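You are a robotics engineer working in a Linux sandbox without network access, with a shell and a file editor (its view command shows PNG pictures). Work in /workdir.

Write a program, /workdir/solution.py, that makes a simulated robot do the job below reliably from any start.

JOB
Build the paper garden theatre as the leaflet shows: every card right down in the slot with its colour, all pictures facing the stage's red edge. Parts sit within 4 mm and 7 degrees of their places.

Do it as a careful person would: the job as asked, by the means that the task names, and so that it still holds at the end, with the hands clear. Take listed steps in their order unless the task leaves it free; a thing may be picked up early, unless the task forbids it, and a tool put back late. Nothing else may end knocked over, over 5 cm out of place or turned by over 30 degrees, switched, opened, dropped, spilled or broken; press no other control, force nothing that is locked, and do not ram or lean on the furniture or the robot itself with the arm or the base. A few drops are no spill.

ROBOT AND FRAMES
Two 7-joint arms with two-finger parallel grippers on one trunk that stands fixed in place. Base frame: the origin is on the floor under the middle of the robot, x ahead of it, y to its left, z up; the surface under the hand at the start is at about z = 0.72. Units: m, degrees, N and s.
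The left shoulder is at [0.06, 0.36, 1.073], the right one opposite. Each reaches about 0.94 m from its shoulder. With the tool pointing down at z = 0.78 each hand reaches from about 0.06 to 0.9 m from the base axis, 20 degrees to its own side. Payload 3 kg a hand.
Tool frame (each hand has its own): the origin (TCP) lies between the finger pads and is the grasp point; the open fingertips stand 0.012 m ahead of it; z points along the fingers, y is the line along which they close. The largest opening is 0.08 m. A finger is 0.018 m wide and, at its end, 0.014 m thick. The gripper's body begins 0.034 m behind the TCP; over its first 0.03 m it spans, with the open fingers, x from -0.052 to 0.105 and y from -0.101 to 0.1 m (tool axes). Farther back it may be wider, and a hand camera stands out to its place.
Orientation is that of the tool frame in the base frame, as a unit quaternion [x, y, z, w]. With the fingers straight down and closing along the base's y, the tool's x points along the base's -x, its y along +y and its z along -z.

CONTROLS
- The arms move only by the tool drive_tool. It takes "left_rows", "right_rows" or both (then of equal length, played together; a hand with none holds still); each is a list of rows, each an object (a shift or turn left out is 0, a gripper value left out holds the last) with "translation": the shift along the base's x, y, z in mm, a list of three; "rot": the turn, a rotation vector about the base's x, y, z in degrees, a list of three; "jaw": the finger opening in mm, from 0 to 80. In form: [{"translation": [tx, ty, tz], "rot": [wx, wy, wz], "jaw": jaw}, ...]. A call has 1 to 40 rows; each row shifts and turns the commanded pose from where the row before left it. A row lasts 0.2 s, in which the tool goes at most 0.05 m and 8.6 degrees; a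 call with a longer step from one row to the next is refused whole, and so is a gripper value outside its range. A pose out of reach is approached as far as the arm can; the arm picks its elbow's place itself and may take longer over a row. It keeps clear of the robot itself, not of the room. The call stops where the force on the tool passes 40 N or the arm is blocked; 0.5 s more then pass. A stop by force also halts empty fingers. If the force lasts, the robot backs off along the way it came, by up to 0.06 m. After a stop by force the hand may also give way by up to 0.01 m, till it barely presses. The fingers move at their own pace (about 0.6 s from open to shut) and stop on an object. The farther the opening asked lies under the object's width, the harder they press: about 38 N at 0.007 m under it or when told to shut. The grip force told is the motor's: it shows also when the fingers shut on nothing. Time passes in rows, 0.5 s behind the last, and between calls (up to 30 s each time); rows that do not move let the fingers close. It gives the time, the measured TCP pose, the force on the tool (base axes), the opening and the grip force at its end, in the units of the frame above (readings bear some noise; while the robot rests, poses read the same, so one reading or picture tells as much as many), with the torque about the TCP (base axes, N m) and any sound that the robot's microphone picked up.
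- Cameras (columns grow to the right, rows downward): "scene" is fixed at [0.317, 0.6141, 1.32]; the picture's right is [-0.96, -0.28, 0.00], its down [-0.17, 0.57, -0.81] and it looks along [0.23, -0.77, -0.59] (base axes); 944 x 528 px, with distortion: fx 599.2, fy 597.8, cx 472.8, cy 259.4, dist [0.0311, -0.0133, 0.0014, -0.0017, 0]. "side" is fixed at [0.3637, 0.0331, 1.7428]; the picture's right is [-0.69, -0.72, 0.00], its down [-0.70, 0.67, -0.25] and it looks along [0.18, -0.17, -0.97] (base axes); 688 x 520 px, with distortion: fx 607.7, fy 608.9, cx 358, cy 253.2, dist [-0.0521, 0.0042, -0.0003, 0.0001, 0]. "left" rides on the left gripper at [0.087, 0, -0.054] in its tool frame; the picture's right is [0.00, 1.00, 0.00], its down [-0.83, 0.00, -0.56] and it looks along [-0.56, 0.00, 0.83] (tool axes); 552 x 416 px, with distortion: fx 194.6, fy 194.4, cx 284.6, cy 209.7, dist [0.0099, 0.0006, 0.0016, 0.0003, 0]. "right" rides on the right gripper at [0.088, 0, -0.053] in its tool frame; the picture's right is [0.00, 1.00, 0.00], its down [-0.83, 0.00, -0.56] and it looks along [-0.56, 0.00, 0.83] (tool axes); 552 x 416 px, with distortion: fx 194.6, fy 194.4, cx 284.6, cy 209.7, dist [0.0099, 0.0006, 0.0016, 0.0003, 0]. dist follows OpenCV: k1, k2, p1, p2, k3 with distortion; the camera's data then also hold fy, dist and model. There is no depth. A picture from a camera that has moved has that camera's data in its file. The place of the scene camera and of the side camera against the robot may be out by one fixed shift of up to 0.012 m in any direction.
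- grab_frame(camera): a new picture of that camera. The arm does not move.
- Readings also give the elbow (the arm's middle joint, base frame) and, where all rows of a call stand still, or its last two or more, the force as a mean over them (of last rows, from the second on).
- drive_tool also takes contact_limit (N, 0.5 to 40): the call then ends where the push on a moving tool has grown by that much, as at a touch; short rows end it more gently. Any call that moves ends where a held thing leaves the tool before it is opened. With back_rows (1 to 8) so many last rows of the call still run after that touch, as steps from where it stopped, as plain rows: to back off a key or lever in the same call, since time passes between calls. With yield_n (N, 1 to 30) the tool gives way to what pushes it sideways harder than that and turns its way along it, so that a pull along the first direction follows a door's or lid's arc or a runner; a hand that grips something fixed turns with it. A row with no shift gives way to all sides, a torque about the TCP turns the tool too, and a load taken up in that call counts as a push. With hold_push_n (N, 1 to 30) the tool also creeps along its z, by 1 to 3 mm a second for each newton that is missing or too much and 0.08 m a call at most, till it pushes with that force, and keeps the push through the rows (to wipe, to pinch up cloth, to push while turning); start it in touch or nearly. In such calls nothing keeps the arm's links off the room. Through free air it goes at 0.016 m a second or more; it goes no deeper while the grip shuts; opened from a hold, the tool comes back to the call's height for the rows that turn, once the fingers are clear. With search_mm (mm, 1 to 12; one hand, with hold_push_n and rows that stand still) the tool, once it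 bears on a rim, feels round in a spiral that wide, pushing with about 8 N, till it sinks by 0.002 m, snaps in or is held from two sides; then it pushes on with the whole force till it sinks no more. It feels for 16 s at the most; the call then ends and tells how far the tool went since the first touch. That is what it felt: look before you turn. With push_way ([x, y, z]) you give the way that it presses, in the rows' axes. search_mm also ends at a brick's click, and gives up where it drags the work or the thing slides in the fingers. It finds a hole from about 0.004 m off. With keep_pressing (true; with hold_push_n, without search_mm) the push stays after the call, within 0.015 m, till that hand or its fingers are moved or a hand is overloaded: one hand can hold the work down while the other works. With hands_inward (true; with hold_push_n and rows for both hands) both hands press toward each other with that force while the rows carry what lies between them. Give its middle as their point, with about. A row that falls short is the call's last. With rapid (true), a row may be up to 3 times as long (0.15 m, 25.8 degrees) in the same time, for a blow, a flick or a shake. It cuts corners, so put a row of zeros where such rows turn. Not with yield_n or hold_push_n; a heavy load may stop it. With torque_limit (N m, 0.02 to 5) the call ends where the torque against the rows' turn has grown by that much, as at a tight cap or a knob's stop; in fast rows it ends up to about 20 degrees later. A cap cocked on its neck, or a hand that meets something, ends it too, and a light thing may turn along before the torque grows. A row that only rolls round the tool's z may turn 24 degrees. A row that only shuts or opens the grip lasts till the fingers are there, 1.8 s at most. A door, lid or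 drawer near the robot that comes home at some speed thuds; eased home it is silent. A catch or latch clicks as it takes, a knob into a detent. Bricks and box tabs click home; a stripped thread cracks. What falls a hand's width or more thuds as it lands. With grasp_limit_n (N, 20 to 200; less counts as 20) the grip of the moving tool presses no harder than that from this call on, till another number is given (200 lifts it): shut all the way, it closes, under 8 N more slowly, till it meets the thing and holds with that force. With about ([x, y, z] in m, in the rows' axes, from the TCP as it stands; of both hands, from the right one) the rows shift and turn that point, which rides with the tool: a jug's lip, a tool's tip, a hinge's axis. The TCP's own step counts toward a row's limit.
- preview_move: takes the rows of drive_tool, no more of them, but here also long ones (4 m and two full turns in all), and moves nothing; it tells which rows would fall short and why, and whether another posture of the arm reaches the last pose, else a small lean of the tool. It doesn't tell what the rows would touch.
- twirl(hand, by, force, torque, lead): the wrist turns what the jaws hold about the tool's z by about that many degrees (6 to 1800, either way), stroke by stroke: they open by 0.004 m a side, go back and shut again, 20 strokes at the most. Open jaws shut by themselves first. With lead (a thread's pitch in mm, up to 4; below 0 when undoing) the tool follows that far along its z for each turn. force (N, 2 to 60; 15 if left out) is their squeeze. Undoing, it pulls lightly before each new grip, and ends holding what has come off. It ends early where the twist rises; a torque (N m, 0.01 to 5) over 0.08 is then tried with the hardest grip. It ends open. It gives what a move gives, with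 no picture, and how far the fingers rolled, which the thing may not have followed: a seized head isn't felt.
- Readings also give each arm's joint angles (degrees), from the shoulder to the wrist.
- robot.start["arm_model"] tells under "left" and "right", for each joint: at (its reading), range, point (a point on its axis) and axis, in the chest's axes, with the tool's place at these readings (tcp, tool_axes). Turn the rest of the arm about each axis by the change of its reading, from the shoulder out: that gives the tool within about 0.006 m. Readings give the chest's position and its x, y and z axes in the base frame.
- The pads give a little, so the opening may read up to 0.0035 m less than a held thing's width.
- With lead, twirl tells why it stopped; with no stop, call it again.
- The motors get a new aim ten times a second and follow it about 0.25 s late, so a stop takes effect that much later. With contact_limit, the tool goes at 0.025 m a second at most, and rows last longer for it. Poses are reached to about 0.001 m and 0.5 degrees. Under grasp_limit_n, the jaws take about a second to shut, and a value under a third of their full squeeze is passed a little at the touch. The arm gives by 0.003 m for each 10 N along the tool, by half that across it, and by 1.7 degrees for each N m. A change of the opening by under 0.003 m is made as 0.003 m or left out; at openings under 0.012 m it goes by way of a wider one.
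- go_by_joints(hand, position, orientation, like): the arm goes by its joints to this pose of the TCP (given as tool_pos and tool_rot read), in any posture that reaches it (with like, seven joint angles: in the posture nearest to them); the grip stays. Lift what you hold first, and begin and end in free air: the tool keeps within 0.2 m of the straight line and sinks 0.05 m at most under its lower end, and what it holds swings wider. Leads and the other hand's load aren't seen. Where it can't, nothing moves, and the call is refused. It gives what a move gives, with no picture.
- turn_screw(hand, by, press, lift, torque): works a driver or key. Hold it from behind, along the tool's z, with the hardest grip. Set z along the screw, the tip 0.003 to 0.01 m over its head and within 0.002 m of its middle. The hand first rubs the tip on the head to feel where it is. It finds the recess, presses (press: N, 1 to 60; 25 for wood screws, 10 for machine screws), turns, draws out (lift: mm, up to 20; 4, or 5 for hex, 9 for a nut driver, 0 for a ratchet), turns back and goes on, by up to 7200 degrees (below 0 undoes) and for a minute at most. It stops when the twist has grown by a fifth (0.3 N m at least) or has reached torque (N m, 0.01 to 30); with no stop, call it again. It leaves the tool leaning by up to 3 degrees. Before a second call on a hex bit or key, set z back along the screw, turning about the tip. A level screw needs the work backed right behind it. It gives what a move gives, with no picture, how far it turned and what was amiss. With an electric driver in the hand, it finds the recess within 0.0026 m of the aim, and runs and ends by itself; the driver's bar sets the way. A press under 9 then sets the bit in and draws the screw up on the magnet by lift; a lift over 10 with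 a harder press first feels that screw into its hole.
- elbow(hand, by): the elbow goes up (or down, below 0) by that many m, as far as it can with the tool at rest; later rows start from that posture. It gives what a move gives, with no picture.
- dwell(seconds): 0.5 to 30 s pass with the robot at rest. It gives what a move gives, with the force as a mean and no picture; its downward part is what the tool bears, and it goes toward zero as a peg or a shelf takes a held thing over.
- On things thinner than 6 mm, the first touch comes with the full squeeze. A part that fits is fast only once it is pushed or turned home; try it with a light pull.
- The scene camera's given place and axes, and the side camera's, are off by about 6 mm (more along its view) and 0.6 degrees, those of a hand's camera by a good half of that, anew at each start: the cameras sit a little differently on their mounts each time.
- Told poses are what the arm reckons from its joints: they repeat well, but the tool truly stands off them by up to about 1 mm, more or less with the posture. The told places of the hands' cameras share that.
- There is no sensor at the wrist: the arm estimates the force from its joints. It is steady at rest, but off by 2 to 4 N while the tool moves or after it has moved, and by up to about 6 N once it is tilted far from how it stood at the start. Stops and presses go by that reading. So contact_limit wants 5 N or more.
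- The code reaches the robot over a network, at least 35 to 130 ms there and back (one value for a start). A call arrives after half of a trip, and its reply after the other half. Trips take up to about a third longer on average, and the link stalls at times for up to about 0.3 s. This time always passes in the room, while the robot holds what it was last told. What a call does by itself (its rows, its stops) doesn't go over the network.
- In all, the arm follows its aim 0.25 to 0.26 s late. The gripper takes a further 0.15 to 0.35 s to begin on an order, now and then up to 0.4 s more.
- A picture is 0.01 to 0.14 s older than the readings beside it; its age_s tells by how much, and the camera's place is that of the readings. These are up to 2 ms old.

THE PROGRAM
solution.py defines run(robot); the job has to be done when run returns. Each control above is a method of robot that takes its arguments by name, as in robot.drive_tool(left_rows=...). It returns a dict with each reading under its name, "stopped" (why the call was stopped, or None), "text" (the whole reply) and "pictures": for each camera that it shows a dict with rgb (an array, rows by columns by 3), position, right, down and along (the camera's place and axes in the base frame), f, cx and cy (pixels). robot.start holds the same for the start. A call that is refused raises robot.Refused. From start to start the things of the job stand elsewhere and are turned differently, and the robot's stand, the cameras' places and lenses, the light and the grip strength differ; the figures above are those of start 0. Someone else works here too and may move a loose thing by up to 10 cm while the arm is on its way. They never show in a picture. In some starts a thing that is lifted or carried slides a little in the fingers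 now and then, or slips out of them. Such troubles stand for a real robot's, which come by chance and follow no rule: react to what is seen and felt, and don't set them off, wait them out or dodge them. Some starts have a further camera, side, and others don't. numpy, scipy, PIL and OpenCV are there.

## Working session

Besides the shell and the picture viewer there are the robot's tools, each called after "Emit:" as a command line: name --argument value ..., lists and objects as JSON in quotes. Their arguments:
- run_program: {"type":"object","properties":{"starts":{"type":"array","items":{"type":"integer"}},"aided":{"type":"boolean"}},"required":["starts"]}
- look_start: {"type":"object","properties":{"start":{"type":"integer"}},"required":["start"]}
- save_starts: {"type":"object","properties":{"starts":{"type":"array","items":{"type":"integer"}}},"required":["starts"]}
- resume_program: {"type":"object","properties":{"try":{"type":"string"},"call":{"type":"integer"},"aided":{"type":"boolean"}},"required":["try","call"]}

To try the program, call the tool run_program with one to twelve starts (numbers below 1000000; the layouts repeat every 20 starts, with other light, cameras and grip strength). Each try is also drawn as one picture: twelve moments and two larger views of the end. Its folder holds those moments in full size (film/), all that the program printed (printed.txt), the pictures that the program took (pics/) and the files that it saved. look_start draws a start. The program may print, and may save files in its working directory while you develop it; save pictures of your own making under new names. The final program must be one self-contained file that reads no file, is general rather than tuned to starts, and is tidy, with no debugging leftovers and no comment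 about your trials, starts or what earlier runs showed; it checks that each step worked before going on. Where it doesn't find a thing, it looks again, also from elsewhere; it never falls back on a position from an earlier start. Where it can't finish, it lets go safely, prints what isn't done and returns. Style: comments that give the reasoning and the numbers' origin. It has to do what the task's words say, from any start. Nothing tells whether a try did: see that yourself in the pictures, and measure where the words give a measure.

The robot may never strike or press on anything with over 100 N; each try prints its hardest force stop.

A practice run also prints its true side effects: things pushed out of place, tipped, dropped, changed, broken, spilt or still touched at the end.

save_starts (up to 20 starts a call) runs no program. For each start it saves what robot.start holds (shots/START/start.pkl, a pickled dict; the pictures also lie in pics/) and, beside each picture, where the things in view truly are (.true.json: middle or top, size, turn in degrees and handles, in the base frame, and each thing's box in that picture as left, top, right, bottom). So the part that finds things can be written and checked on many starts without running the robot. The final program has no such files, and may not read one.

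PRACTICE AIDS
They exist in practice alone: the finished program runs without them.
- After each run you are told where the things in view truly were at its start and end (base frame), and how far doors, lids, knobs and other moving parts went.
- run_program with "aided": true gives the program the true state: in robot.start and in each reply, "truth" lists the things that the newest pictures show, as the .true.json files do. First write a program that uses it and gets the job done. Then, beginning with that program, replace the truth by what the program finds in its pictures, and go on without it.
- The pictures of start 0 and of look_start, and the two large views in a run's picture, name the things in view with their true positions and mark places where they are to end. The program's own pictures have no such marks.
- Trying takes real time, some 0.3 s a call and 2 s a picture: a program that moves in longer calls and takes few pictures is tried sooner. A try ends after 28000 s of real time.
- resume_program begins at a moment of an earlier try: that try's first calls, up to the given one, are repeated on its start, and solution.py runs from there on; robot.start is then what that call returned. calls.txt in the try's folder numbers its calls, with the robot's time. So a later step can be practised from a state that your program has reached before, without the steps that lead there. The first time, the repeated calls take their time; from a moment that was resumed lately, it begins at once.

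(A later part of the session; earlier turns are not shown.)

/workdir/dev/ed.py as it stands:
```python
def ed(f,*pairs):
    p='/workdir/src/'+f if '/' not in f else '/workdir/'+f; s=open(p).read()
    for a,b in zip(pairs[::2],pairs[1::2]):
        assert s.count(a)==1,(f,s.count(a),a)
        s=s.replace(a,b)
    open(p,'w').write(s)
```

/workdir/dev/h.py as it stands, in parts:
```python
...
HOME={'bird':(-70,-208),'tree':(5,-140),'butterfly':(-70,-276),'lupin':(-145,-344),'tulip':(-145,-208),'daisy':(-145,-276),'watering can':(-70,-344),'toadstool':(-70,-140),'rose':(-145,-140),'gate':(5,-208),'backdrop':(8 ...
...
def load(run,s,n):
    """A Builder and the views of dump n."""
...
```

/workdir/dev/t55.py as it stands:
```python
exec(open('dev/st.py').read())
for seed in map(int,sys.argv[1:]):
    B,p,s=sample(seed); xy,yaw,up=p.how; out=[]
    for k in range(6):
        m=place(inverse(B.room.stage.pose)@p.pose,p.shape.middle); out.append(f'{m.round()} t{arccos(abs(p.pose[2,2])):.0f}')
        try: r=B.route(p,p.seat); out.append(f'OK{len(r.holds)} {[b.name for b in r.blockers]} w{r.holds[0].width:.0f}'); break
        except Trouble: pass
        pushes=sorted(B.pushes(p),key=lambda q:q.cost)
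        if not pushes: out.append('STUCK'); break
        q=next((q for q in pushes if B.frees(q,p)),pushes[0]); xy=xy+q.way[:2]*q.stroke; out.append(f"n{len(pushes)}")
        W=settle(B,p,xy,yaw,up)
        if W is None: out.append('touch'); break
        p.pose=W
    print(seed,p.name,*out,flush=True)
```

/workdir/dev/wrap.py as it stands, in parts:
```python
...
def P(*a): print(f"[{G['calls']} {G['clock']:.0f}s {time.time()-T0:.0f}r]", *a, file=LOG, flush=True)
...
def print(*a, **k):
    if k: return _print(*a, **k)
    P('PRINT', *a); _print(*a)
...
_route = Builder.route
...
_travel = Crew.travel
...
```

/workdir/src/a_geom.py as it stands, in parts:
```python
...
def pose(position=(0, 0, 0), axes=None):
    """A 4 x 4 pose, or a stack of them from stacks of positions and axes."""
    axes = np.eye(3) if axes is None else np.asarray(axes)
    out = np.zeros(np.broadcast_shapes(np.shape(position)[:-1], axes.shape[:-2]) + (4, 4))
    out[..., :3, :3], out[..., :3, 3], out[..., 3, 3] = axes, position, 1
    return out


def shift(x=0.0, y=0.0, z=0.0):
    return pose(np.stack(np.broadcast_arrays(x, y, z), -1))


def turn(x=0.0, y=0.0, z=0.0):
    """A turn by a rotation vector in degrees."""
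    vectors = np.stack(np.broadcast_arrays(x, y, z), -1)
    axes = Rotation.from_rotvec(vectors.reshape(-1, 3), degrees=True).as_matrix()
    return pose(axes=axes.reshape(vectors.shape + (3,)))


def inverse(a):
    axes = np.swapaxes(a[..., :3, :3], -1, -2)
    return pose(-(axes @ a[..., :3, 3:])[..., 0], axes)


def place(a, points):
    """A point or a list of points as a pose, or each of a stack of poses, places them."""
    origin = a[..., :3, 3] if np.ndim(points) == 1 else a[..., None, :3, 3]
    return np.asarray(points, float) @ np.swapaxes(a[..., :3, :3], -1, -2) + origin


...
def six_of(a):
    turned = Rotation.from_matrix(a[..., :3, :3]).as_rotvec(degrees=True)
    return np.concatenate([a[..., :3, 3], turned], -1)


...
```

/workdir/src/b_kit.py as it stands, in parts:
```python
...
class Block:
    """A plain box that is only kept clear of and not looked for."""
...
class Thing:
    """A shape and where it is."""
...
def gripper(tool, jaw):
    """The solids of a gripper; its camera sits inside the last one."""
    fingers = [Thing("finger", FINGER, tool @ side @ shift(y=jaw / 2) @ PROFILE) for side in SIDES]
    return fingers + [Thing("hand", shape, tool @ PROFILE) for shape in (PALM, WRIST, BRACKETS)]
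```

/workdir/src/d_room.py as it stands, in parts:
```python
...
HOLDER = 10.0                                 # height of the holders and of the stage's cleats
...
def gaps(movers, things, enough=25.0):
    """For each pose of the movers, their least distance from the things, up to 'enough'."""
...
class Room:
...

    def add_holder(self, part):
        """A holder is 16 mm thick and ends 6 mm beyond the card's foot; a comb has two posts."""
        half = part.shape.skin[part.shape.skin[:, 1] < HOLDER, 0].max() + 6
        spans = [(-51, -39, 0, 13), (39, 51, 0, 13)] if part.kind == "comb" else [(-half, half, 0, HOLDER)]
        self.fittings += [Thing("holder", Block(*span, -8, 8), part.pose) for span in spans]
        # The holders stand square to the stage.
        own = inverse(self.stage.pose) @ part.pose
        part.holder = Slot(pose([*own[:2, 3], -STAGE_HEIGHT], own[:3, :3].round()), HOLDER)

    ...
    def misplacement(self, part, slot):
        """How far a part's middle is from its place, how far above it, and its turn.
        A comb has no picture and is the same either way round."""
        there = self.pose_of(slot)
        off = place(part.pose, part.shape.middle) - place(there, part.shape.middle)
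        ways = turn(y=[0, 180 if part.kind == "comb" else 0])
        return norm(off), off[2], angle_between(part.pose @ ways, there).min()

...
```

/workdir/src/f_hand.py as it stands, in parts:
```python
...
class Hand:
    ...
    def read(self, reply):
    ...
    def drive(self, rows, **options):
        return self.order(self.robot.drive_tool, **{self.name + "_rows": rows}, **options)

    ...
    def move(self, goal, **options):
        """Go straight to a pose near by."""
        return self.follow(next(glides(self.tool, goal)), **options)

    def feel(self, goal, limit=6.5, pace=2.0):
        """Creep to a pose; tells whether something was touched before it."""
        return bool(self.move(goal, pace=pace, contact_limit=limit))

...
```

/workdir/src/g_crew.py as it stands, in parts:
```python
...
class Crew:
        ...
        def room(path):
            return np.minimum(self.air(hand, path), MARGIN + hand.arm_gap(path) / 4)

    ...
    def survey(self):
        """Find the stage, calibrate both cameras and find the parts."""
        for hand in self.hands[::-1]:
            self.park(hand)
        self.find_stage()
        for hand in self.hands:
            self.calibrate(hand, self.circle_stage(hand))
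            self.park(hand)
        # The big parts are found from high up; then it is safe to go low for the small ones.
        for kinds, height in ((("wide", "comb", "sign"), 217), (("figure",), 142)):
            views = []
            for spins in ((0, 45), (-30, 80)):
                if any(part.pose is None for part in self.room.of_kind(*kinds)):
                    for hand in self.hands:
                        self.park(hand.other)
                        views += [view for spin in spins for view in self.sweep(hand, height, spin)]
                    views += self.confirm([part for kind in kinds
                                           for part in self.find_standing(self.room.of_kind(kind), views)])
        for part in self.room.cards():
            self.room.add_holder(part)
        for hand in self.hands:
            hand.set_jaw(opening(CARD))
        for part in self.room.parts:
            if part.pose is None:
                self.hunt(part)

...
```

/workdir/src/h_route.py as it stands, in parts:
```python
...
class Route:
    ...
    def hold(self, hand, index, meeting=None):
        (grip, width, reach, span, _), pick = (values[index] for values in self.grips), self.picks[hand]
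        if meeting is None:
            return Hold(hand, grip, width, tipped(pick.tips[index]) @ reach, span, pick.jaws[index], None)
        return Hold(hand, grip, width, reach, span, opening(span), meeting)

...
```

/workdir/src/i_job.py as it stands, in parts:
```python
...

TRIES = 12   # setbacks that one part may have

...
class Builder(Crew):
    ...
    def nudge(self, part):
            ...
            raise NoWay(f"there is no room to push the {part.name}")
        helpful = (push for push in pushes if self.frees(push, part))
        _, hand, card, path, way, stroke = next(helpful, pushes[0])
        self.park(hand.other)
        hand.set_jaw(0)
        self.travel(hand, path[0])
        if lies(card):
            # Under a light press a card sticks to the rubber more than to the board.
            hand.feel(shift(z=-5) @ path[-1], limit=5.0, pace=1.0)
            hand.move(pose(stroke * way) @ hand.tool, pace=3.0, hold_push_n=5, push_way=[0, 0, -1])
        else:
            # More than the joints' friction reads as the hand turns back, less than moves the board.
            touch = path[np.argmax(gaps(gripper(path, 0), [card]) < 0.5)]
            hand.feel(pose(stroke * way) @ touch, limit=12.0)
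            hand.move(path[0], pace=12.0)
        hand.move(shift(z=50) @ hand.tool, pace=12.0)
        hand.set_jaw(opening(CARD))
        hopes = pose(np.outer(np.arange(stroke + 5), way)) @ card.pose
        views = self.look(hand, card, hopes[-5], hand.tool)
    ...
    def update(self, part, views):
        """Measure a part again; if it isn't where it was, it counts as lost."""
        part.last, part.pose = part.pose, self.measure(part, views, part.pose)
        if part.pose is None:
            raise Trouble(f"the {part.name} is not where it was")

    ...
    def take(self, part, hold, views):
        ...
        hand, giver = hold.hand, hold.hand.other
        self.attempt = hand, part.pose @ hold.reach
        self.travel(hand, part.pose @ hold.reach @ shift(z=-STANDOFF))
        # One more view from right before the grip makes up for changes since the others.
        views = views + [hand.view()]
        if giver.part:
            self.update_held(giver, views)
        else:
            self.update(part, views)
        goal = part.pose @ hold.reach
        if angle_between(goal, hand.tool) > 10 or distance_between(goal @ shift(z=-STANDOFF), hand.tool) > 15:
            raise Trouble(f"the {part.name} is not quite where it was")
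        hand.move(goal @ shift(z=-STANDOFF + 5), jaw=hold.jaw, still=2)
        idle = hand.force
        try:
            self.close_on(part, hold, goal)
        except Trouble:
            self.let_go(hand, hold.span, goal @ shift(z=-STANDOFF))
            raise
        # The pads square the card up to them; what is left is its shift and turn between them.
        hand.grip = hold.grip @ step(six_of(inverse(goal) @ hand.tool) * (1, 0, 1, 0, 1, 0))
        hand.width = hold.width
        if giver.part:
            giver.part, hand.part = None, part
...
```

```bash
cd /workdir && awk '{n=substr($1,2)+0} n>=1255 && n<=1370' runs/036_start114/log.txt | cut -c1-200 | grep -v "elbow\|STOP"; sed -n 30,70p dev/h.py; awk '$1>=309 && $1<=312 {print $1,$2,$3,$4,$5,$6,"F",$18,$19,$20}' runs/036_start114/joints.txt
```

```text
[1257 2409s 2486r]   measure 152 green arch [ 0.5  0.2  0.5  0.6 -0.5  0.4] e0.75 c0.68 v0.54 [0.69, 0.67, 0.33, 0.55, 0.45, 0.36, 0.82, 0.86] err [0.4 0.3 0.2] true yaw -90.0 tilt 72 z [0.726, 0.764]
[1257 2409s 2487r] PRINT forced; looking again
[1257 2409s 2487r] NUDGE green arch [ -41.1  187.5  -16.1  117.5 -117.5  -18.7] 18.147207674727284
[1261 2415s 2491r]   measure 153 green arch [ 0.2  0.   0.5 -0.3  0.   0. ] e0.78 c0.67 v0.76 [1.07, 0.98] err [0.3 0.1 0. ] true yaw -90.0 tilt 72 z [0.726, 0.764]
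[1261 2415s 2504r] NUDGE failed there is no room to push the green arch
[1265 2432s 2513r]   register 154 True [559.82, -20.44, 744.0, 0.04, 0.08, 0.2] [-0.0, 0.4, 0.5, -0.0, -0.0, 0.0] e0.75
[1265 2432s 2533r] route green arch left(55,55) z[-0.  -0.3  0.9] w35 k0 > right(-38,109) z[ 0.3 -0.9  0. ] w3 k0 T0 155 blockers ['pink arch'] 20cpu
[1265 2432s 2533r] CLEAR green arch pink arch
[1265 2432s 2534r] route pink arch left(0,109) z[ 0. -1.  0.] w3 k0 T0 156 blockers [] 1cpu
[1271 2465s 2546r]   measure 157 pink arch [-1.  -0.7 -0.6 -0.  -0.2  0. ] e0.70 c0.32 v0.88 [0.79, 0.79] err [0.1 0.1 0.9] true yaw -90.0 tilt 0 z [0.726, 0.839]
[1274 2470s 2549r]   measure 158 pink arch [-0.   0.1  0.2 -0.  -0.   0. ] e0.70 c0.31 v0.88 [0.79, 0.78, 0.21] err [0.  0.1 1. ] true yaw -90.0 tilt 0 z [0.726, 0.839]
[1281 2485s 2559r]   lift [-0.6 -1.6  0.4] [-2.2 -1.5  0.2]
[1281 2485s 2559r]   took pink arch jaw 2.4 [ 0.4  0.  -0.3  0.   0.   0. ] [36.3, 13.7, -14.6, 137.0, 6.9, 30.4, -73.7] err [-0.2  0.2  0.7] true yaw -90.0 tilt 0 z [0.751, 0.865]
[1282 2485s 2561r] INJECT pink arch
[1283 2488s 2563r] PRINT the pink arch slipped out of the left hand; looking again
[1289 2495s 2569r]   register 159 True [559.94, -20.91, 743.78, 0.04, 0.08, 0.14] [0.1, -0.5, -0.2, -0.0, -0.0, -0.1] e0.75
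[1306 2524s 2608r]   spot 160 pink arch [0.67, 0.66, 0.65, 0.65, 0.65] err [1.6 0.6 0.4] true yaw -90.0 tilt 1 z [0.726, 0.839]
[1314 2558s 2622r]   measure 161 pink arch [ 1.  -0.5  3.2 -1.5 -0.1  0.5] e0.68 c0.50 v0.44 [0.4, 0.33, 0.29, 0.44, 0.48, 0.61, 0.77, 0.6] err [-0.1  0.1 -0.1] true yaw -90.0 tilt 1 z [0.726, 0.839]
[1314 2558s 2622r] route pink arch left(0,109) z[ 0. -1.  0.] w3 k0 T0 162 blockers [] 0cpu
[1319 2567s 2628r]   measure 163 pink arch [-0.  -0.4 -0.6 -0.   0.   0. ] e0.68 c0.33 v0.88 [0.77, 0.79] err [ 0.5  0.1 -0.6] true yaw -90.0 tilt 1 z [0.726, 0.839]
[1322 2573s 2631r]   measure 164 pink arch [ 0.1  0.4  0.4  0.  -0.  -0. ] e0.67 c0.32 v0.88 [0.75, 0.78, 0.2] err [ 0.1  0.1 -0.2] true yaw -90.0 tilt 1 z [0.726, 0.839]
[1329 2587s 2641r]   lift [-0.8 -0.8  1.5] [-1.  -0.4  1. ]
[1329 2587s 2641r]   took pink arch jaw 2.4 [0.  0.  0.2 0.  0.4 0. ] [27.2, 13.3, -5.6, 137.4, 2.1, 29.8, -70.0] err [ 0.3 -0.1  0.2] true yaw -90.0 tilt 0 z [0.751, 0.864]
[1336 2599s 2654r]   sink 11.4 [ 0.8 -0. ] [-0.3, -1.1, 1.6] err [ 0.9 -0.3 -0.2] true yaw -90.0 tilt 1 z [0.738, 0.851]
[1341 2605s 2660r]   sink 11.5 [ 1.1 -0.7] [-1.3, -0.3, 0.6] err [ 1.  -0.  -0.1] true yaw -90.0 tilt 1 z [0.738, 0.851]
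[1346 2611s 2668r]   sink 11.2 [0.4 0.2] [0.0, -1.5, -0.2] err [ 0.7 -0.1 -0.4] true yaw -90.0 tilt 1 z [0.738, 0.851]
[1351 2617s 2674r]   sink 11.3 [ 0.4 -0.1] [-1.2, -0.6, 2.4] err [ 0.9  0.2 -0.3] true yaw -90.0 tilt 0 z [0.738, 0.851]
[1356 2624s 2682r]   sink 11.5 [ 0.5 -0.3] [-1.3, -0.7, 1.2] err [-0.  -0.   0.9] true yaw -90.0 tilt 0 z [0.738, 0.851]
[1361 2630s 2690r]   sink 11.4 [1.  0.3] [-1.0, -0.5, 0.2] err [ 1.  -0.4 -0.2] true yaw -90.0 tilt 1 z [0.738, 0.851]
[1366 2636s 2697r]   sink 11.3 [0.8 0.3] [-0.6, -0.1, 2.4] err [ 0.4 -0.4  0.7] true yaw -90.0 tilt 1 z [0.738, 0.851]
[1367 2637s 2699r] PRINT the pink arch doesn't go into its slot; looking again
    return im

import glob as _g
def load(run,s,n):
    """A Builder and the views of dump n."""
    d=f'/workdir/runs/{run:03d}_start{s}/'; D=pickle.load(open(_g.glob(d+f'm{n:03d}_*.pkl')[0],'rb'))
    class R: start=pickle.load(open('/workdir/shots/0/start.pkl','rb'))
    B=Builder(R); B.room.set_stage(D['stage'])
    for p in B.room.parts: p.pose=D['parts'][p.name]
    for half,w in D['holders']: B.room.fittings.append(Thing('holder',(Block(-half,half,0,HOLDER,-8,8) if np.ndim(half)==0 else Block(half[0],half[2],half[1],half[3],-8,8)),where=w))
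    for p in B.room.parts: p.holder=Slot(*D['homes'][p.name]) if D.get('homes',{}).get(p.name) else Slot(inverse(D['stage'])@home(p.name,D['stage']),HOLDER)
    views=[]
    for q,w in zip(D['views'],D['poses']):
        v=View(dict(q['cam'],rgb=cv2.imread(d+f"p{q['n']:03d}.png")[...,::-1]),q['tool']); v.pose=w; v.white=q['white']; v.fixed=gripper(q['tool'],q['jaw'])[:-1]+gripper(*q['other']); v.n=q['n']; views.append(v)
    part=next((p for p in B.room.parts if p.name==D.get('part')),None)
    return B,views,part,D
def crops(views,things,centre,half=200,gain=1.3):
    out=[]
    for v in views:
        c=place(inverse(v.pose),centre); px=np.int32(np.clip(c[:2]/c[2]*v.f+v.centre,half,v.size-half))
        out.append(overlay(v,things,gain=gain)[px[1]-half:px[1]+half,px[0]-half:px[0]+half])
    return np.hstack(out)
309 d r 463.0 -344.0 741.0 F -0.5 1.0 2.7
310 d r 471.0 -332.0 741.0 F -0.8 -3.7 3.1
311 d r 471.0 -331.0 790.0 F 1.0 -0.7 -1.0
312 d r 471.0 -331.0 790.0 F 1.0 -0.7 -0.9
```

```bash
cd /workdir && awk '$1>=844 && $1<=878' runs/036_start120/joints.txt | cut -c1-150; ls runs/036_start120/pics | sed -n '1,3p;$p'; ls runs/036_start120/m09[78]* runs/036_start120/m10[0-4]*; sed -n 858,863p runs/036_start120/calls.txt | cut -c1-300
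```

```text
844 e r 419.0 -450.0 1068.0 -0.001 1.0 -0.001 0.0 -41.4 -34.8 25.3 149.4 15.7 63.6 -27.3 -0.6 -0.6 1.3
845 d l 485.0 -55.0 909.0 0.69 0.691 -0.151 0.155 49.1 16.9 -5.6 126.4 47.4 26.3 -87.0 -1.4 -0.7 -0.6
846 d r 418.0 -337.0 1050.0 -0.257 0.948 0.182 0.047 -23.6 -32.3 16.5 152.3 32.8 67.1 -55.4 -2.1 -0.6 0.3
847 d r 415.0 -225.0 1030.0 -0.467 0.803 0.321 0.184 -7.2 -27.0 11.1 156.1 56.4 63.7 -90.4 -1.0 0.6 0.0
848 d r 413.0 -114.0 1011.0 0.6 -0.593 -0.38 -0.38 3.1 -15.6 12.6 155.7 86.5 64.2 -136.2 -2.1 1.3 0.0
850 d r 583.0 -156.0 972.0 0.598 -0.595 -0.379 -0.38 -1.8 13.9 7.6 126.6 76.0 66.2 -136.5 -2.6 2.3 1.0
852 d r 484.0 -134.0 946.0 -0.588 0.612 0.369 0.379 0.8 3.5 10.6 144.7 85.8 60.6 -143.6 -1.5 1.4 -0.1
854 d r 486.0 -130.0 943.0 -0.596 0.606 0.376 0.37 1.0 4.9 10.7 143.3 84.3 61.0 -143.0 -1.3 0.6 0.1
855 d r 486.0 -90.0 923.0 -0.596 0.606 0.376 0.37 4.0 9.4 13.5 140.9 89.6 56.9 -145.2 -2.6 0.6 1.2
856 d r 485.0 -85.0 921.0 -0.593 0.607 0.373 0.376 4.4 9.6 13.9 141.0 91.3 56.2 -146.3 -1.6 1.0 1.3
857 d r 485.0 -85.0 921.0 -0.591 0.606 0.376 0.376 4.2 9.8 13.8 141.0 91.4 56.7 -146.3 -1.1 1.7 1.2
858 d r 486.0 -85.0 921.0 -0.593 0.604 0.376 0.376 4.2 9.9 13.8 140.9 91.0 56.9 -146.4 -0.9 1.6 1.0
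859 d l 483.0 -56.0 909.0 0.694 0.687 -0.151 0.155 49.1 16.7 -5.3 126.6 47.4 26.3 -87.6 -10.1 -1.4 2.5
860 d l 481.0 -43.0 924.0 0.695 0.692 -0.142 0.138 49.4 13.9 -6.9 127.9 40.8 28.8 -81.9 -5.4 5.2 4.3
861 d l 480.0 -40.0 940.0 0.693 0.699 -0.13 0.119 49.9 11.7 -8.0 127.9 33.8 31.7 -74.9 -2.0 -1.1 -1.4
862 d l 481.0 -44.0 932.0 0.696 0.687 -0.149 0.147 47.7 12.6 -5.3 128.4 42.2 28.8 -83.5 -6.0 3.0 17.9
863 d l 480.0 -41.0 949.0 0.693 0.696 -0.142 0.126 48.4 10.7 -6.7 127.9 35.7 32.3 -76.7 4.7 1.9 -26.6
864 d l 482.0 -44.0 941.0 0.695 0.688 -0.147 0.152 47.6 11.6 -5.2 128.5 41.1 28.9 -82.5 0.7 5.7 -7.9
865 d l 481.0 -40.0 954.0 0.694 0.693 -0.139 0.139 47.4 9.9 -5.5 128.6 36.0 31.0 -77.5 1.5 -0.6 -0.9
866 d l 483.0 -43.0 948.0 0.694 0.687 -0.149 0.158 46.3 10.8 -4.0 128.8 41.5 28.8 -82.9 -4.5 3.7 15.0
867 d l 482.0 -42.0 964.0 0.693 0.693 -0.145 0.14 46.6 8.9 -5.0 128.3 35.6 32.3 -76.9 5.8 1.9 -28.4
868 d l 483.0 -43.0 957.0 0.693 0.688 -0.147 0.157 46.2 9.7 -4.0 128.8 39.5 29.7 -80.8 1.0 3.9 -11.5
869 d l 482.0 -40.0 970.0 0.693 0.691 -0.144 0.149 45.8 8.2 -4.2 128.6 35.9 31.6 -77.4 -2.9 1.4 2.0
870 d l 483.0 -43.0 964.0 0.692 0.687 -0.15 0.164 45.2 8.9 -3.1 129.1 40.2 29.5 -81.5 -1.0 3.3 16.1
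871 d l 482.0 -41.0 981.0 0.691 0.693 -0.145 0.146 45.3 7.0 -3.9 128.3 34.3 33.1 -75.5 6.9 3.6 -26.7
872 d l 484.0 -43.0 973.0 0.693 0.685 -0.15 0.167 44.8 7.9 -3.0 129.0 39.2 30.1 -80.8 1.9 7.5 -6.6
873 d l 484.0 -46.0 1018.0 0.693 0.682 -0.153 0.176 44.5 3.6 -3.2 128.0 35.6 34.1 -77.0 0.6 -0.5 -0.2
874 d l 483.0 -43.0 1013.0 0.694 0.683 -0.156 0.166 44.3 3.9 -3.3 127.9 35.3 34.9 -76.8 -1.7 -0.8 0.4
875 d l 452.0 204.0 1042.0 0.383 0.916 -0.107 0.049 28.5 -22.5 -10.6 148.0 11.4 50.0 -33.8 -2.3 -0.5 0.0
876 d l 419.0 450.0 1071.0 -0.002 1.0 -0.004 0.0 0.5 -32.5 -13.7 149.5 -7.7 62.6 -7.3 -1.8 -1.5 1.5
877 d r 487.0 -91.0 930.0 -0.346 0.809 0.437 0.187 5.6 6.4 14.3 141.0 84.7 50.8 -95.9 -0.2 2.7 0.8
878 d r 485.0 -109.0 882.0 0.002 0.924 0.382 0.0 8.5 10.4 14.1 141.0 79.0 39.2 -46.6 -0.5 1.4 -0.6
000_left.json
000_left.png
000_right.json
998_right.png
runs/036_start120/m097_measure.pkl
runs/036_start120/m098_measure.pkl
runs/036_start120/m100_travel.pkl
runs/036_start120/m101_travel.pkl
runs/036_start120/m102_travel.pkl
runs/036_start120/m103_travel.pkl
runs/036_start120/m104_travel.pkl
858 1608.7 s drive_tool
859 1609.9 s drive_tool
860 1611.4 s drive_tool
861 1612.8 s drive_tool
862 1614.6 s drive_tool
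863 1616.7 s drive_tool
```

```bash
cd /workdir && cat > dev/t60.py <<'E'
exec(open('dev/h.py').read())
def T(l): v=list(map(float,l.split()[3:10])); return pose(v[:3],Rotation.from_quat(v[3:]).as_matrix())
ls={int(l.split()[0]):l for l in open('runs/036_start120/joints.txt')}
R=T(ls[858]); names=['f1','f2','palm','wrist','brack']
print(R)
for n in (845,859,860,861,862,863,865,867,869,871,872,873):
    Lp=T(ls[n]); a=gripper(Lp[None],14.4); b=gripper(R,3)
    g=[(round(float(gaps([x],[y],40)[0]),1),names[i],names[j]) for i,x in enumerate(a) for j,y in enumerate(b)]
    print(n,Lp[:3,3],sorted(g)[:3],'rcam in left',place(inverse(Lp)@R,(88,0,-53)))
print(Lp)
E
python3 dev/t60.py; ls runs/036_start120/film | head -20; python3 - <<'E'
import pickle
D=pickle.load(open('/workdir/runs/036_start120/m098_measure.pkl','rb')); print([v['n'] for v in D['views']])
E
```

```text
[[ -0.01  -1.     0.01 486.  ]
 [ -0.43   0.01   0.9  -85.  ]
 [ -0.9    0.01  -0.43 921.  ]
 [  0.     0.     0.     1.  ]]
845 [485. -55. 909.] [(10.0, 'f1', 'f1'), (10.0, 'f1', 'f2'), (10.0, 'f2', 'f1')] rcam in left [-86.38  -1.13  89.09]
859 [483. -56. 909.] [(9.0, 'f1', 'f1'), (9.0, 'f1', 'f2'), (9.0, 'f2', 'f1')] rcam in left [-85.45   2.03  88.68]
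860 [481. -43. 924.] [(14.0, 'f1', 'f2'), (14.0, 'f2', 'f1'), (15.0, 'f1', 'f1')] rcam in left [-94.91   4.36 104.23]
861 [480. -40. 940.] [(13.0, 'f1', 'f1'), (13.0, 'f1', 'f2'), (13.0, 'f2', 'f1')] rcam in left [-96.77   4.93 115.93]
862 [481. -44. 932.] [(10.0, 'f1', 'f1'), (10.0, 'f1', 'f2'), (10.0, 'f2', 'f1')] rcam in left [-88.23   5.06 113.31]
863 [480. -41. 949.] [(20.0, 'f1', 'f2'), (20.0, 'f2', 'f1'), (21.0, 'f1', 'f1')] rcam in left [-89.3    6.36 126.45]
865 [481. -40. 954.] [(25.0, 'f2', 'f1'), (26.0, 'f1', 'f1'), (26.0, 'f1', 'f2')] rcam in left [-86.41   3.56 132.83]
867 [482. -42. 964.] [(33.0, 'f2', 'f1'), (34.0, 'f1', 'f2'), (35.0, 'f1', 'f1')] rcam in left [-79.31   3.27 142.07]
869 [482. -40. 970.] [(40.0, 'brack', 'brack'), (40.0, 'brack', 'f1'), (40.0, 'brack', 'f2')] rcam in left [-77.03   1.78 149.31]
871 [482. -41. 981.] [(38.0, 'f1', 'brack'), (38.0, 'f2', 'brack'), (40.0, 'brack', 'brack')] rcam in left [-72.11   1.91 158.75]
872 [484. -43. 973.] [(39.0, 'f1', 'brack'), (39.0, 'f1', 'palm'), (39.0, 'f2', 'brack')] rcam in left [-67.77  -1.69 153.27]
873 [ 484.  -46. 1018.] [(40.0, 'brack', 'brack'), (40.0, 'brack', 'f1'), (40.0, 'brack', 'f2')] rcam in left [-42.07  -4.06 193.17]
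[[   0.02    1.      0.03  484.  ]
 [   0.89   -0.01   -0.45  -46.  ]
 [  -0.45    0.04   -0.89 1018.  ]
 [   0.      0.      0.      1.  ]]
00_0s.png
01_63s.png
02_100s.png
03_194s.png
04_354s.png
05_547s.png
06_782s.png
07_1089s.png
08_1341s.png
09_1668s.png
10_1949s.png
11_2342s.png
[206, 207, 208]
```

```bash
cd /workdir && cat > dev/t60.py <<'E'
exec(open('dev/h.py').read())
for n in range(100,105):
    D=pickle.load(open(f'runs/036_start120/m{n}_travel.pkl','rb')); print(n,[six_of(t) for t in D['tools']],D['jaws'])
st=pickle.load(open('/workdir/shots/0/start.pkl','rb'))
def chain(name,q):
    m=st['arm_model'][name]; P=pose(1000*np.array(st['chest position']),np.transpose(st['chest axes'])); out=[]
    for p,a,c in zip(1000*np.array(m['point']),m['axis'],np.array(q)-m['at']):
        out.append(place(P,p)); P=P@pose(p)@turn(*(np.array(a)*c))@pose(-p)
    return np.array(out+[place(P,1000*np.array(m['tcp']))])
ls={int(l.split()[0]):l.split() for l in open('runs/036_start120/joints.txt')}
for n in (858,859,861,863,871,873): print(n,chain({'l':'left','r':'right'}[ls[n][2]],list(map(float,ls[n][10:17])))[2:].round().tolist())
import json
for c in ('scene','side'):
    f=f'runs/036_start120/pics/000_{c}.json'
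    if os.path.exists(f): print(c,json.load(open(f))['position'])
E
python3 dev/t60.py; python3 - <<'E'
import cv2,numpy as np
d='/workdir/runs/036_start120/'
a=cv2.imread(d+'film/09_1668s.png'); print(a.shape)
ims=[cv2.imread(d+f'p{n}.png') for n in (206,207,208)]
r=np.hstack(ims); a=cv2.resize(a,(r.shape[1]//2,int(a.shape[0]*r.shape[1]/2/a.shape[1])))
cv2.imwrite('/workdir/v/a.png',np.vstack([r,np.hstack([a,0*a])]))
E
```

```text
100 [array([487.9 , -76.3 , 949.7 , -86.21,  87.37,  56.11]), array([481.9 , -43.7 , 941.2 , 114.22, 113.07, -24.16])] [2.9, 15.0]
101 [array([488.2 , -75.5 , 957.1 , -85.75,  87.07,  56.44]), array([482.6 , -43.4 , 947.6 , 113.69, 112.54, -24.41])] [2.9, 14.4]
102 [array([488.8 , -75.5 , 965.9 , -85.94,  86.23,  56.52]), array([482.7 , -43.1 , 957.1 , 113.64, 112.82, -24.1 ])] [2.9, 15.0]
103 [array([489.3 , -75.5 , 970.4 , -85.98,  86.27,  56.69]), array([483.3 , -42.9 , 964.  , 113.01, 112.2 , -24.5 ])] [2.9, 14.7]
104 [array([489.7 , -75.1 , 978.8 , -85.97,  85.68,  56.44]), array([483.6 , -42.8 , 972.9 , 113.01, 111.71, -24.46])] [2.9, 15.0]
858 [[114.0, -356.0, 1385.0], [192.0, -330.0, 1371.0], [436.0, -239.0, 1077.0], [436.0, -239.0, 1077.0], [485.0, -175.0, 964.0], [485.0, -85.0, 921.0]]
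859 [[119.0, 291.0, 1376.0], [177.0, 237.0, 1352.0], [394.0, 36.0, 1094.0], [394.0, 36.0, 1094.0], [483.0, -13.0, 999.0], [483.0, -56.0, 909.0]]
861 [[101.0, 311.0, 1383.0], [161.0, 257.0, 1366.0], [398.0, 53.0, 1128.0], [398.0, 53.0, 1128.0], [482.0, -5.0, 1034.0], [480.0, -39.0, 940.0]]
863 [[99.0, 316.0, 1384.0], [159.0, 262.0, 1368.0], [399.0, 55.0, 1135.0], [399.0, 55.0, 1135.0], [482.0, -3.0, 1042.0], [480.0, -41.0, 949.0]]
871 [[87.0, 333.0, 1387.0], [148.0, 279.0, 1377.0], [396.0, 62.0, 1162.0], [396.0, 62.0, 1162.0], [482.0, -1.0, 1073.0], [482.0, -41.0, 982.0]]
873 [[74.0, 346.0, 1389.0], [136.0, 292.0, 1383.0], [393.0, 67.0, 1190.0], [393.0, 67.0, 1190.0], [481.0, -0.0, 1106.0], [484.0, -45.0, 1017.0]]
scene [0.8669, -0.6627, 1.4772]
side [0.4643, 0.1793, 1.7182]
(400, 640, 3)
```

View /workdir/v/a.png

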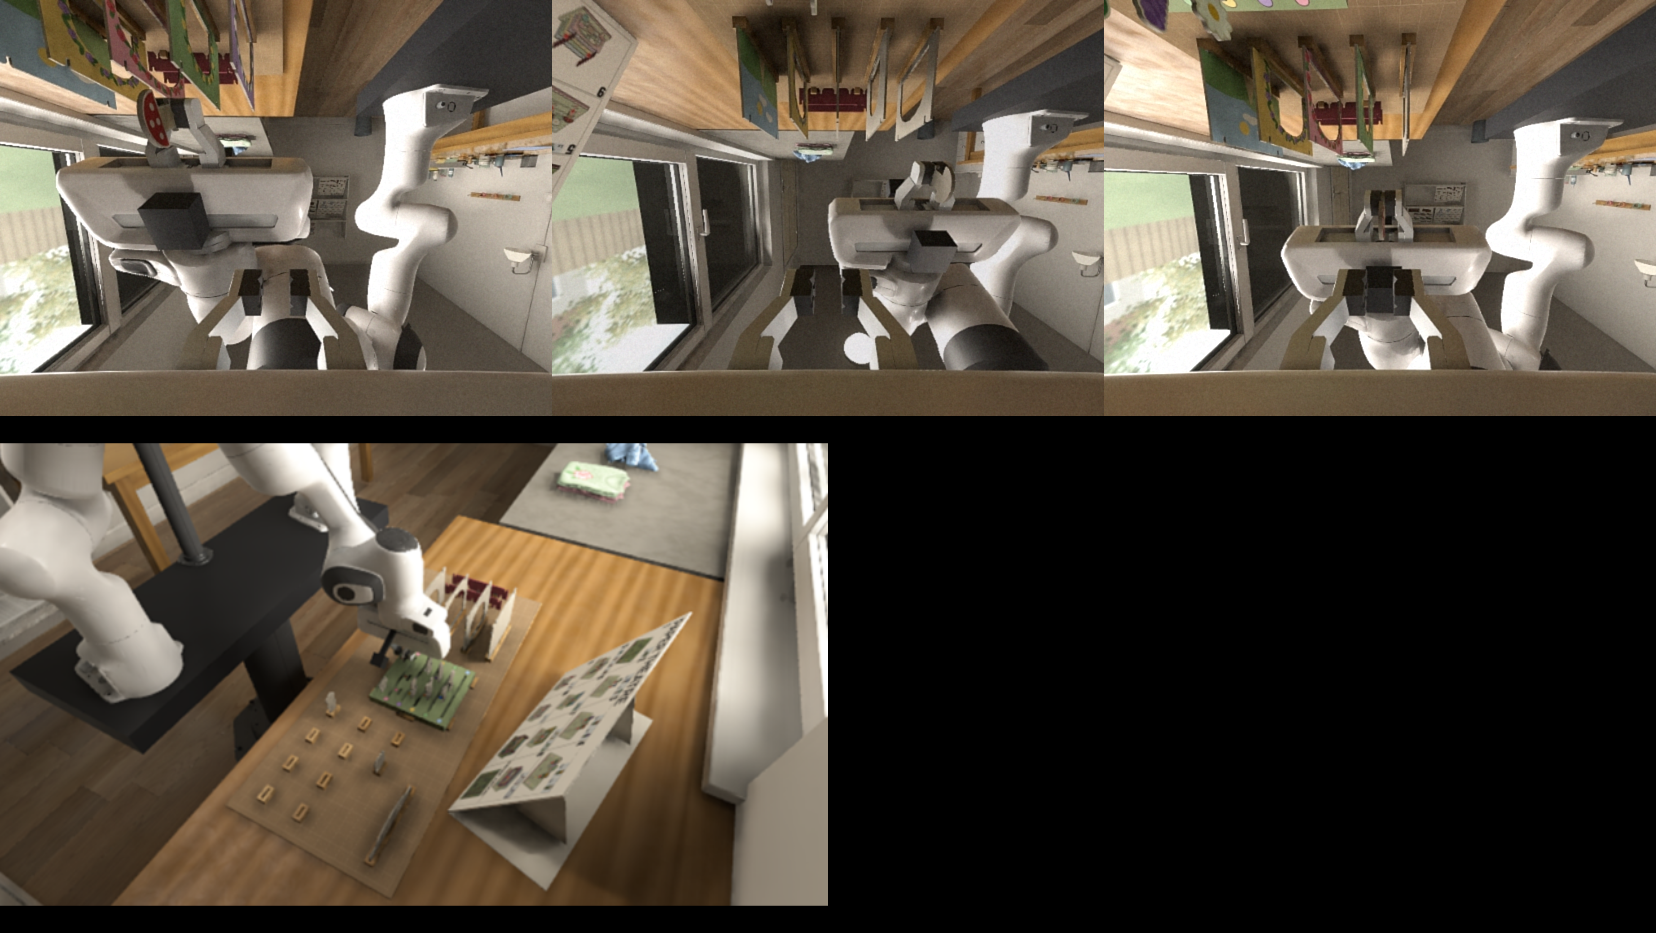

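```bash
cd /workdir && cat > dev/t61.py <<'E'
exec(open('dev/h.py').read())
for d in sorted(glob.glob('runs/03[0-6]_start*')):
    fs=sorted(glob.glob(d+'/m*_route.pkl'))
    if not fs: continue
    D=pickle.load(open(fs[0],'rb'))
    e={n:(h[0][:2,3]-HOME[n]) for n,h in D['homes'].items() if h}
    print(d[-12:],' '.join(f"{n[:3]}{v[0]:+.1f},{v[1]:+.1f}" for n,v in e.items() if abs(v).max()>1.8)[:200])
D=pickle.load(open('runs/036_start114/m162_route.pkl','rb')); print(D['slot'][0][:3,3])
E
python3 dev/t61.py
```

```text
030_start367 bac-3.0,-1.6 lef+0.5,-1.9
030_start373 lef-9.4,-0.1
030_start388 
030_start394 lup-2.0,+0.1 dai-2.0,+0.1 pur+1.4,+2.7 lef-13.2,-0.3
030_start401 lef-9.2,-0.7
030_start416 bir+2.2,-1.2 tre+2.4,-0.7 but+2.7,-1.0 lup+2.6,-1.3 tul+2.6,-1.6 dai+2.3,-1.0 wat+3.3,-1.0 toa+2.0,-0.6 bac-3.0,-1.5 pur-0.2,-1.9 lef-10.8,-0.9 sig+3.4,-0.1
032_start101 bac-2.8,-1.3 lef-9.4,-0.2
032_start108 lef-10.4,-0.3 sig+1.8,+1.3
032_start112 bac-2.1,-0.6
032_start565 bac-2.7,-0.5
033_start100 lef-2.6,-0.7
033_start103 but+2.2,+0.9 tul+2.0,+0.7 dai+2.1,+0.6 bac-1.9,-0.8 lef-8.5,-0.0 sig+0.3,+2.8
033_start107 lef-9.8,-0.4
033_start109 bac-2.5,+1.0 gre+2.3,-0.5 pur+2.0,-1.0 rig+1.1,-2.0 lef-9.6,-1.6
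033_start114 bac-1.9,-1.0 sig-2.4,+1.7
036_start103 bac-2.0,-0.5 lef-8.5,-0.6 sig+0.3,+2.8
036_start107 lef-10.1,-1.0
036_start114 bac-2.2,-1.3 lef-13.8,-0.2 sig-2.0,+1.5
036_start120 
[ 79.84 198.66 -17.  ]
```

```bash
cd /workdir && cp -r src /tmp/src_ctx12 && python3 - <<'E'
exec(open('dev/ed.py').read())
ed('d_room.py','''    def add_holder(self, part):
        """A holder is 16 mm thick and ends 6 mm beyond the card's foot; a comb has two posts."""
        half = part.shape.skin[part.shape.skin[:, 1] < HOLDER, 0].max() + 6
''','''    def set_holder(self, part):
        """Note the holder that a part stands in. It is 16 mm thick and ends 6 mm beyond the
        card's foot; a comb has two posts."""
        name, half = f"{part.name}'s holder", part.shape.skin[part.shape.skin[:, 1] < HOLDER, 0].max() + 6
''','''        self.fittings += [Thing("holder", Block(*span, -8, 8), part.pose) for span in spans]
''','''        self.fittings = [thing for thing in self.fittings if thing.name != name]
        self.fittings += [Thing(name, Block(*span, -8, 8), part.pose) for span in spans]
''')
ed('g_crew.py','self.room.add_holder(part)','self.room.set_holder(part)')
ed('i_job.py','''        else:
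            self.update(part, views)
        goal = part.pose @ hold.reach
''','''        else:
            self.update(part, views)
            # The survey may have a holder 3 mm off across and 15 along: too much to set a card into it.
            if part.holder and part.slipped is None and np.all(
                    np.less(self.room.misplacement(part, part.holder), (20, 3, 6))):
                self.room.set_holder(part)
        goal = part.pose @ hold.reach
''','''            hand.feel(shift(z=-5) @ path[-1], limit=5.0, pace=1.0)
            hand.move(pose(stroke * way) @ hand.tool, pace=3.0, hold_push_n=5, push_way=[0, 0, -1])
''','''            press = {"hold_push_n": 5, "push_way": [0, 0, -1]}
            hand.feel(shift(z=-5) @ path[-1], limit=5.0, pace=1.0)
            hand.drive([{}] * 8, **press)
            hand.move(pose(stroke * way) @ hand.tool, pace=3.0, **press)
''','TRIES = 12 ','TRIES = 16 ')
ed('dev/st.py','add_holder','set_holder')
E
grep -n "add_holder" src/* dev/h.py dev/wrap.py; awk 'length>110{print FILENAME": "FNR": "length}' src/*.py; dev/mk.sh; python3 dev/lint.py | grep -v "unused local"; python3 dev/t55.py 1 2 3; cat dev/ends.py
```

```text
2479 solution.py
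unused []
['# What has failed is tried in another way next time.', "# The path is the fingers' run-up to the card."]
1 tulip [ -5. -68.   2.] t0 OK3 [] w24
2 rose [-134. -179.   -9.] t18 OK2 [] w3
3 rose [-121. -142.   -9.] t16 OK3 [] w60
import sys,glob,cv2,numpy as np
run=int(sys.argv[1]); k=int(sys.argv[2]) if len(sys.argv)>2 else -2; ims=[]
for d in sorted(glob.glob(f'/workdir/runs/{run:03d}_*')):
    im=cv2.imread(sorted(glob.glob(d+'/pics/*.png'),key=lambda f:int(f.split('/')[-1].split('_')[0]))[k])
    im=cv2.resize(im,(552,416)); im=np.uint8(255*(im/255.)**0.75)
    cv2.putText(im,d.split('start')[-1],(5,22),0,0.8,(0,255,255),2); ims.append(im)
while len(ims)%3: ims.append(0*ims[0])
cv2.imwrite('/workdir/v/a.png',np.vstack([np.hstack(ims[i:i+3]) for i in range(0,len(ims),3)]))
```

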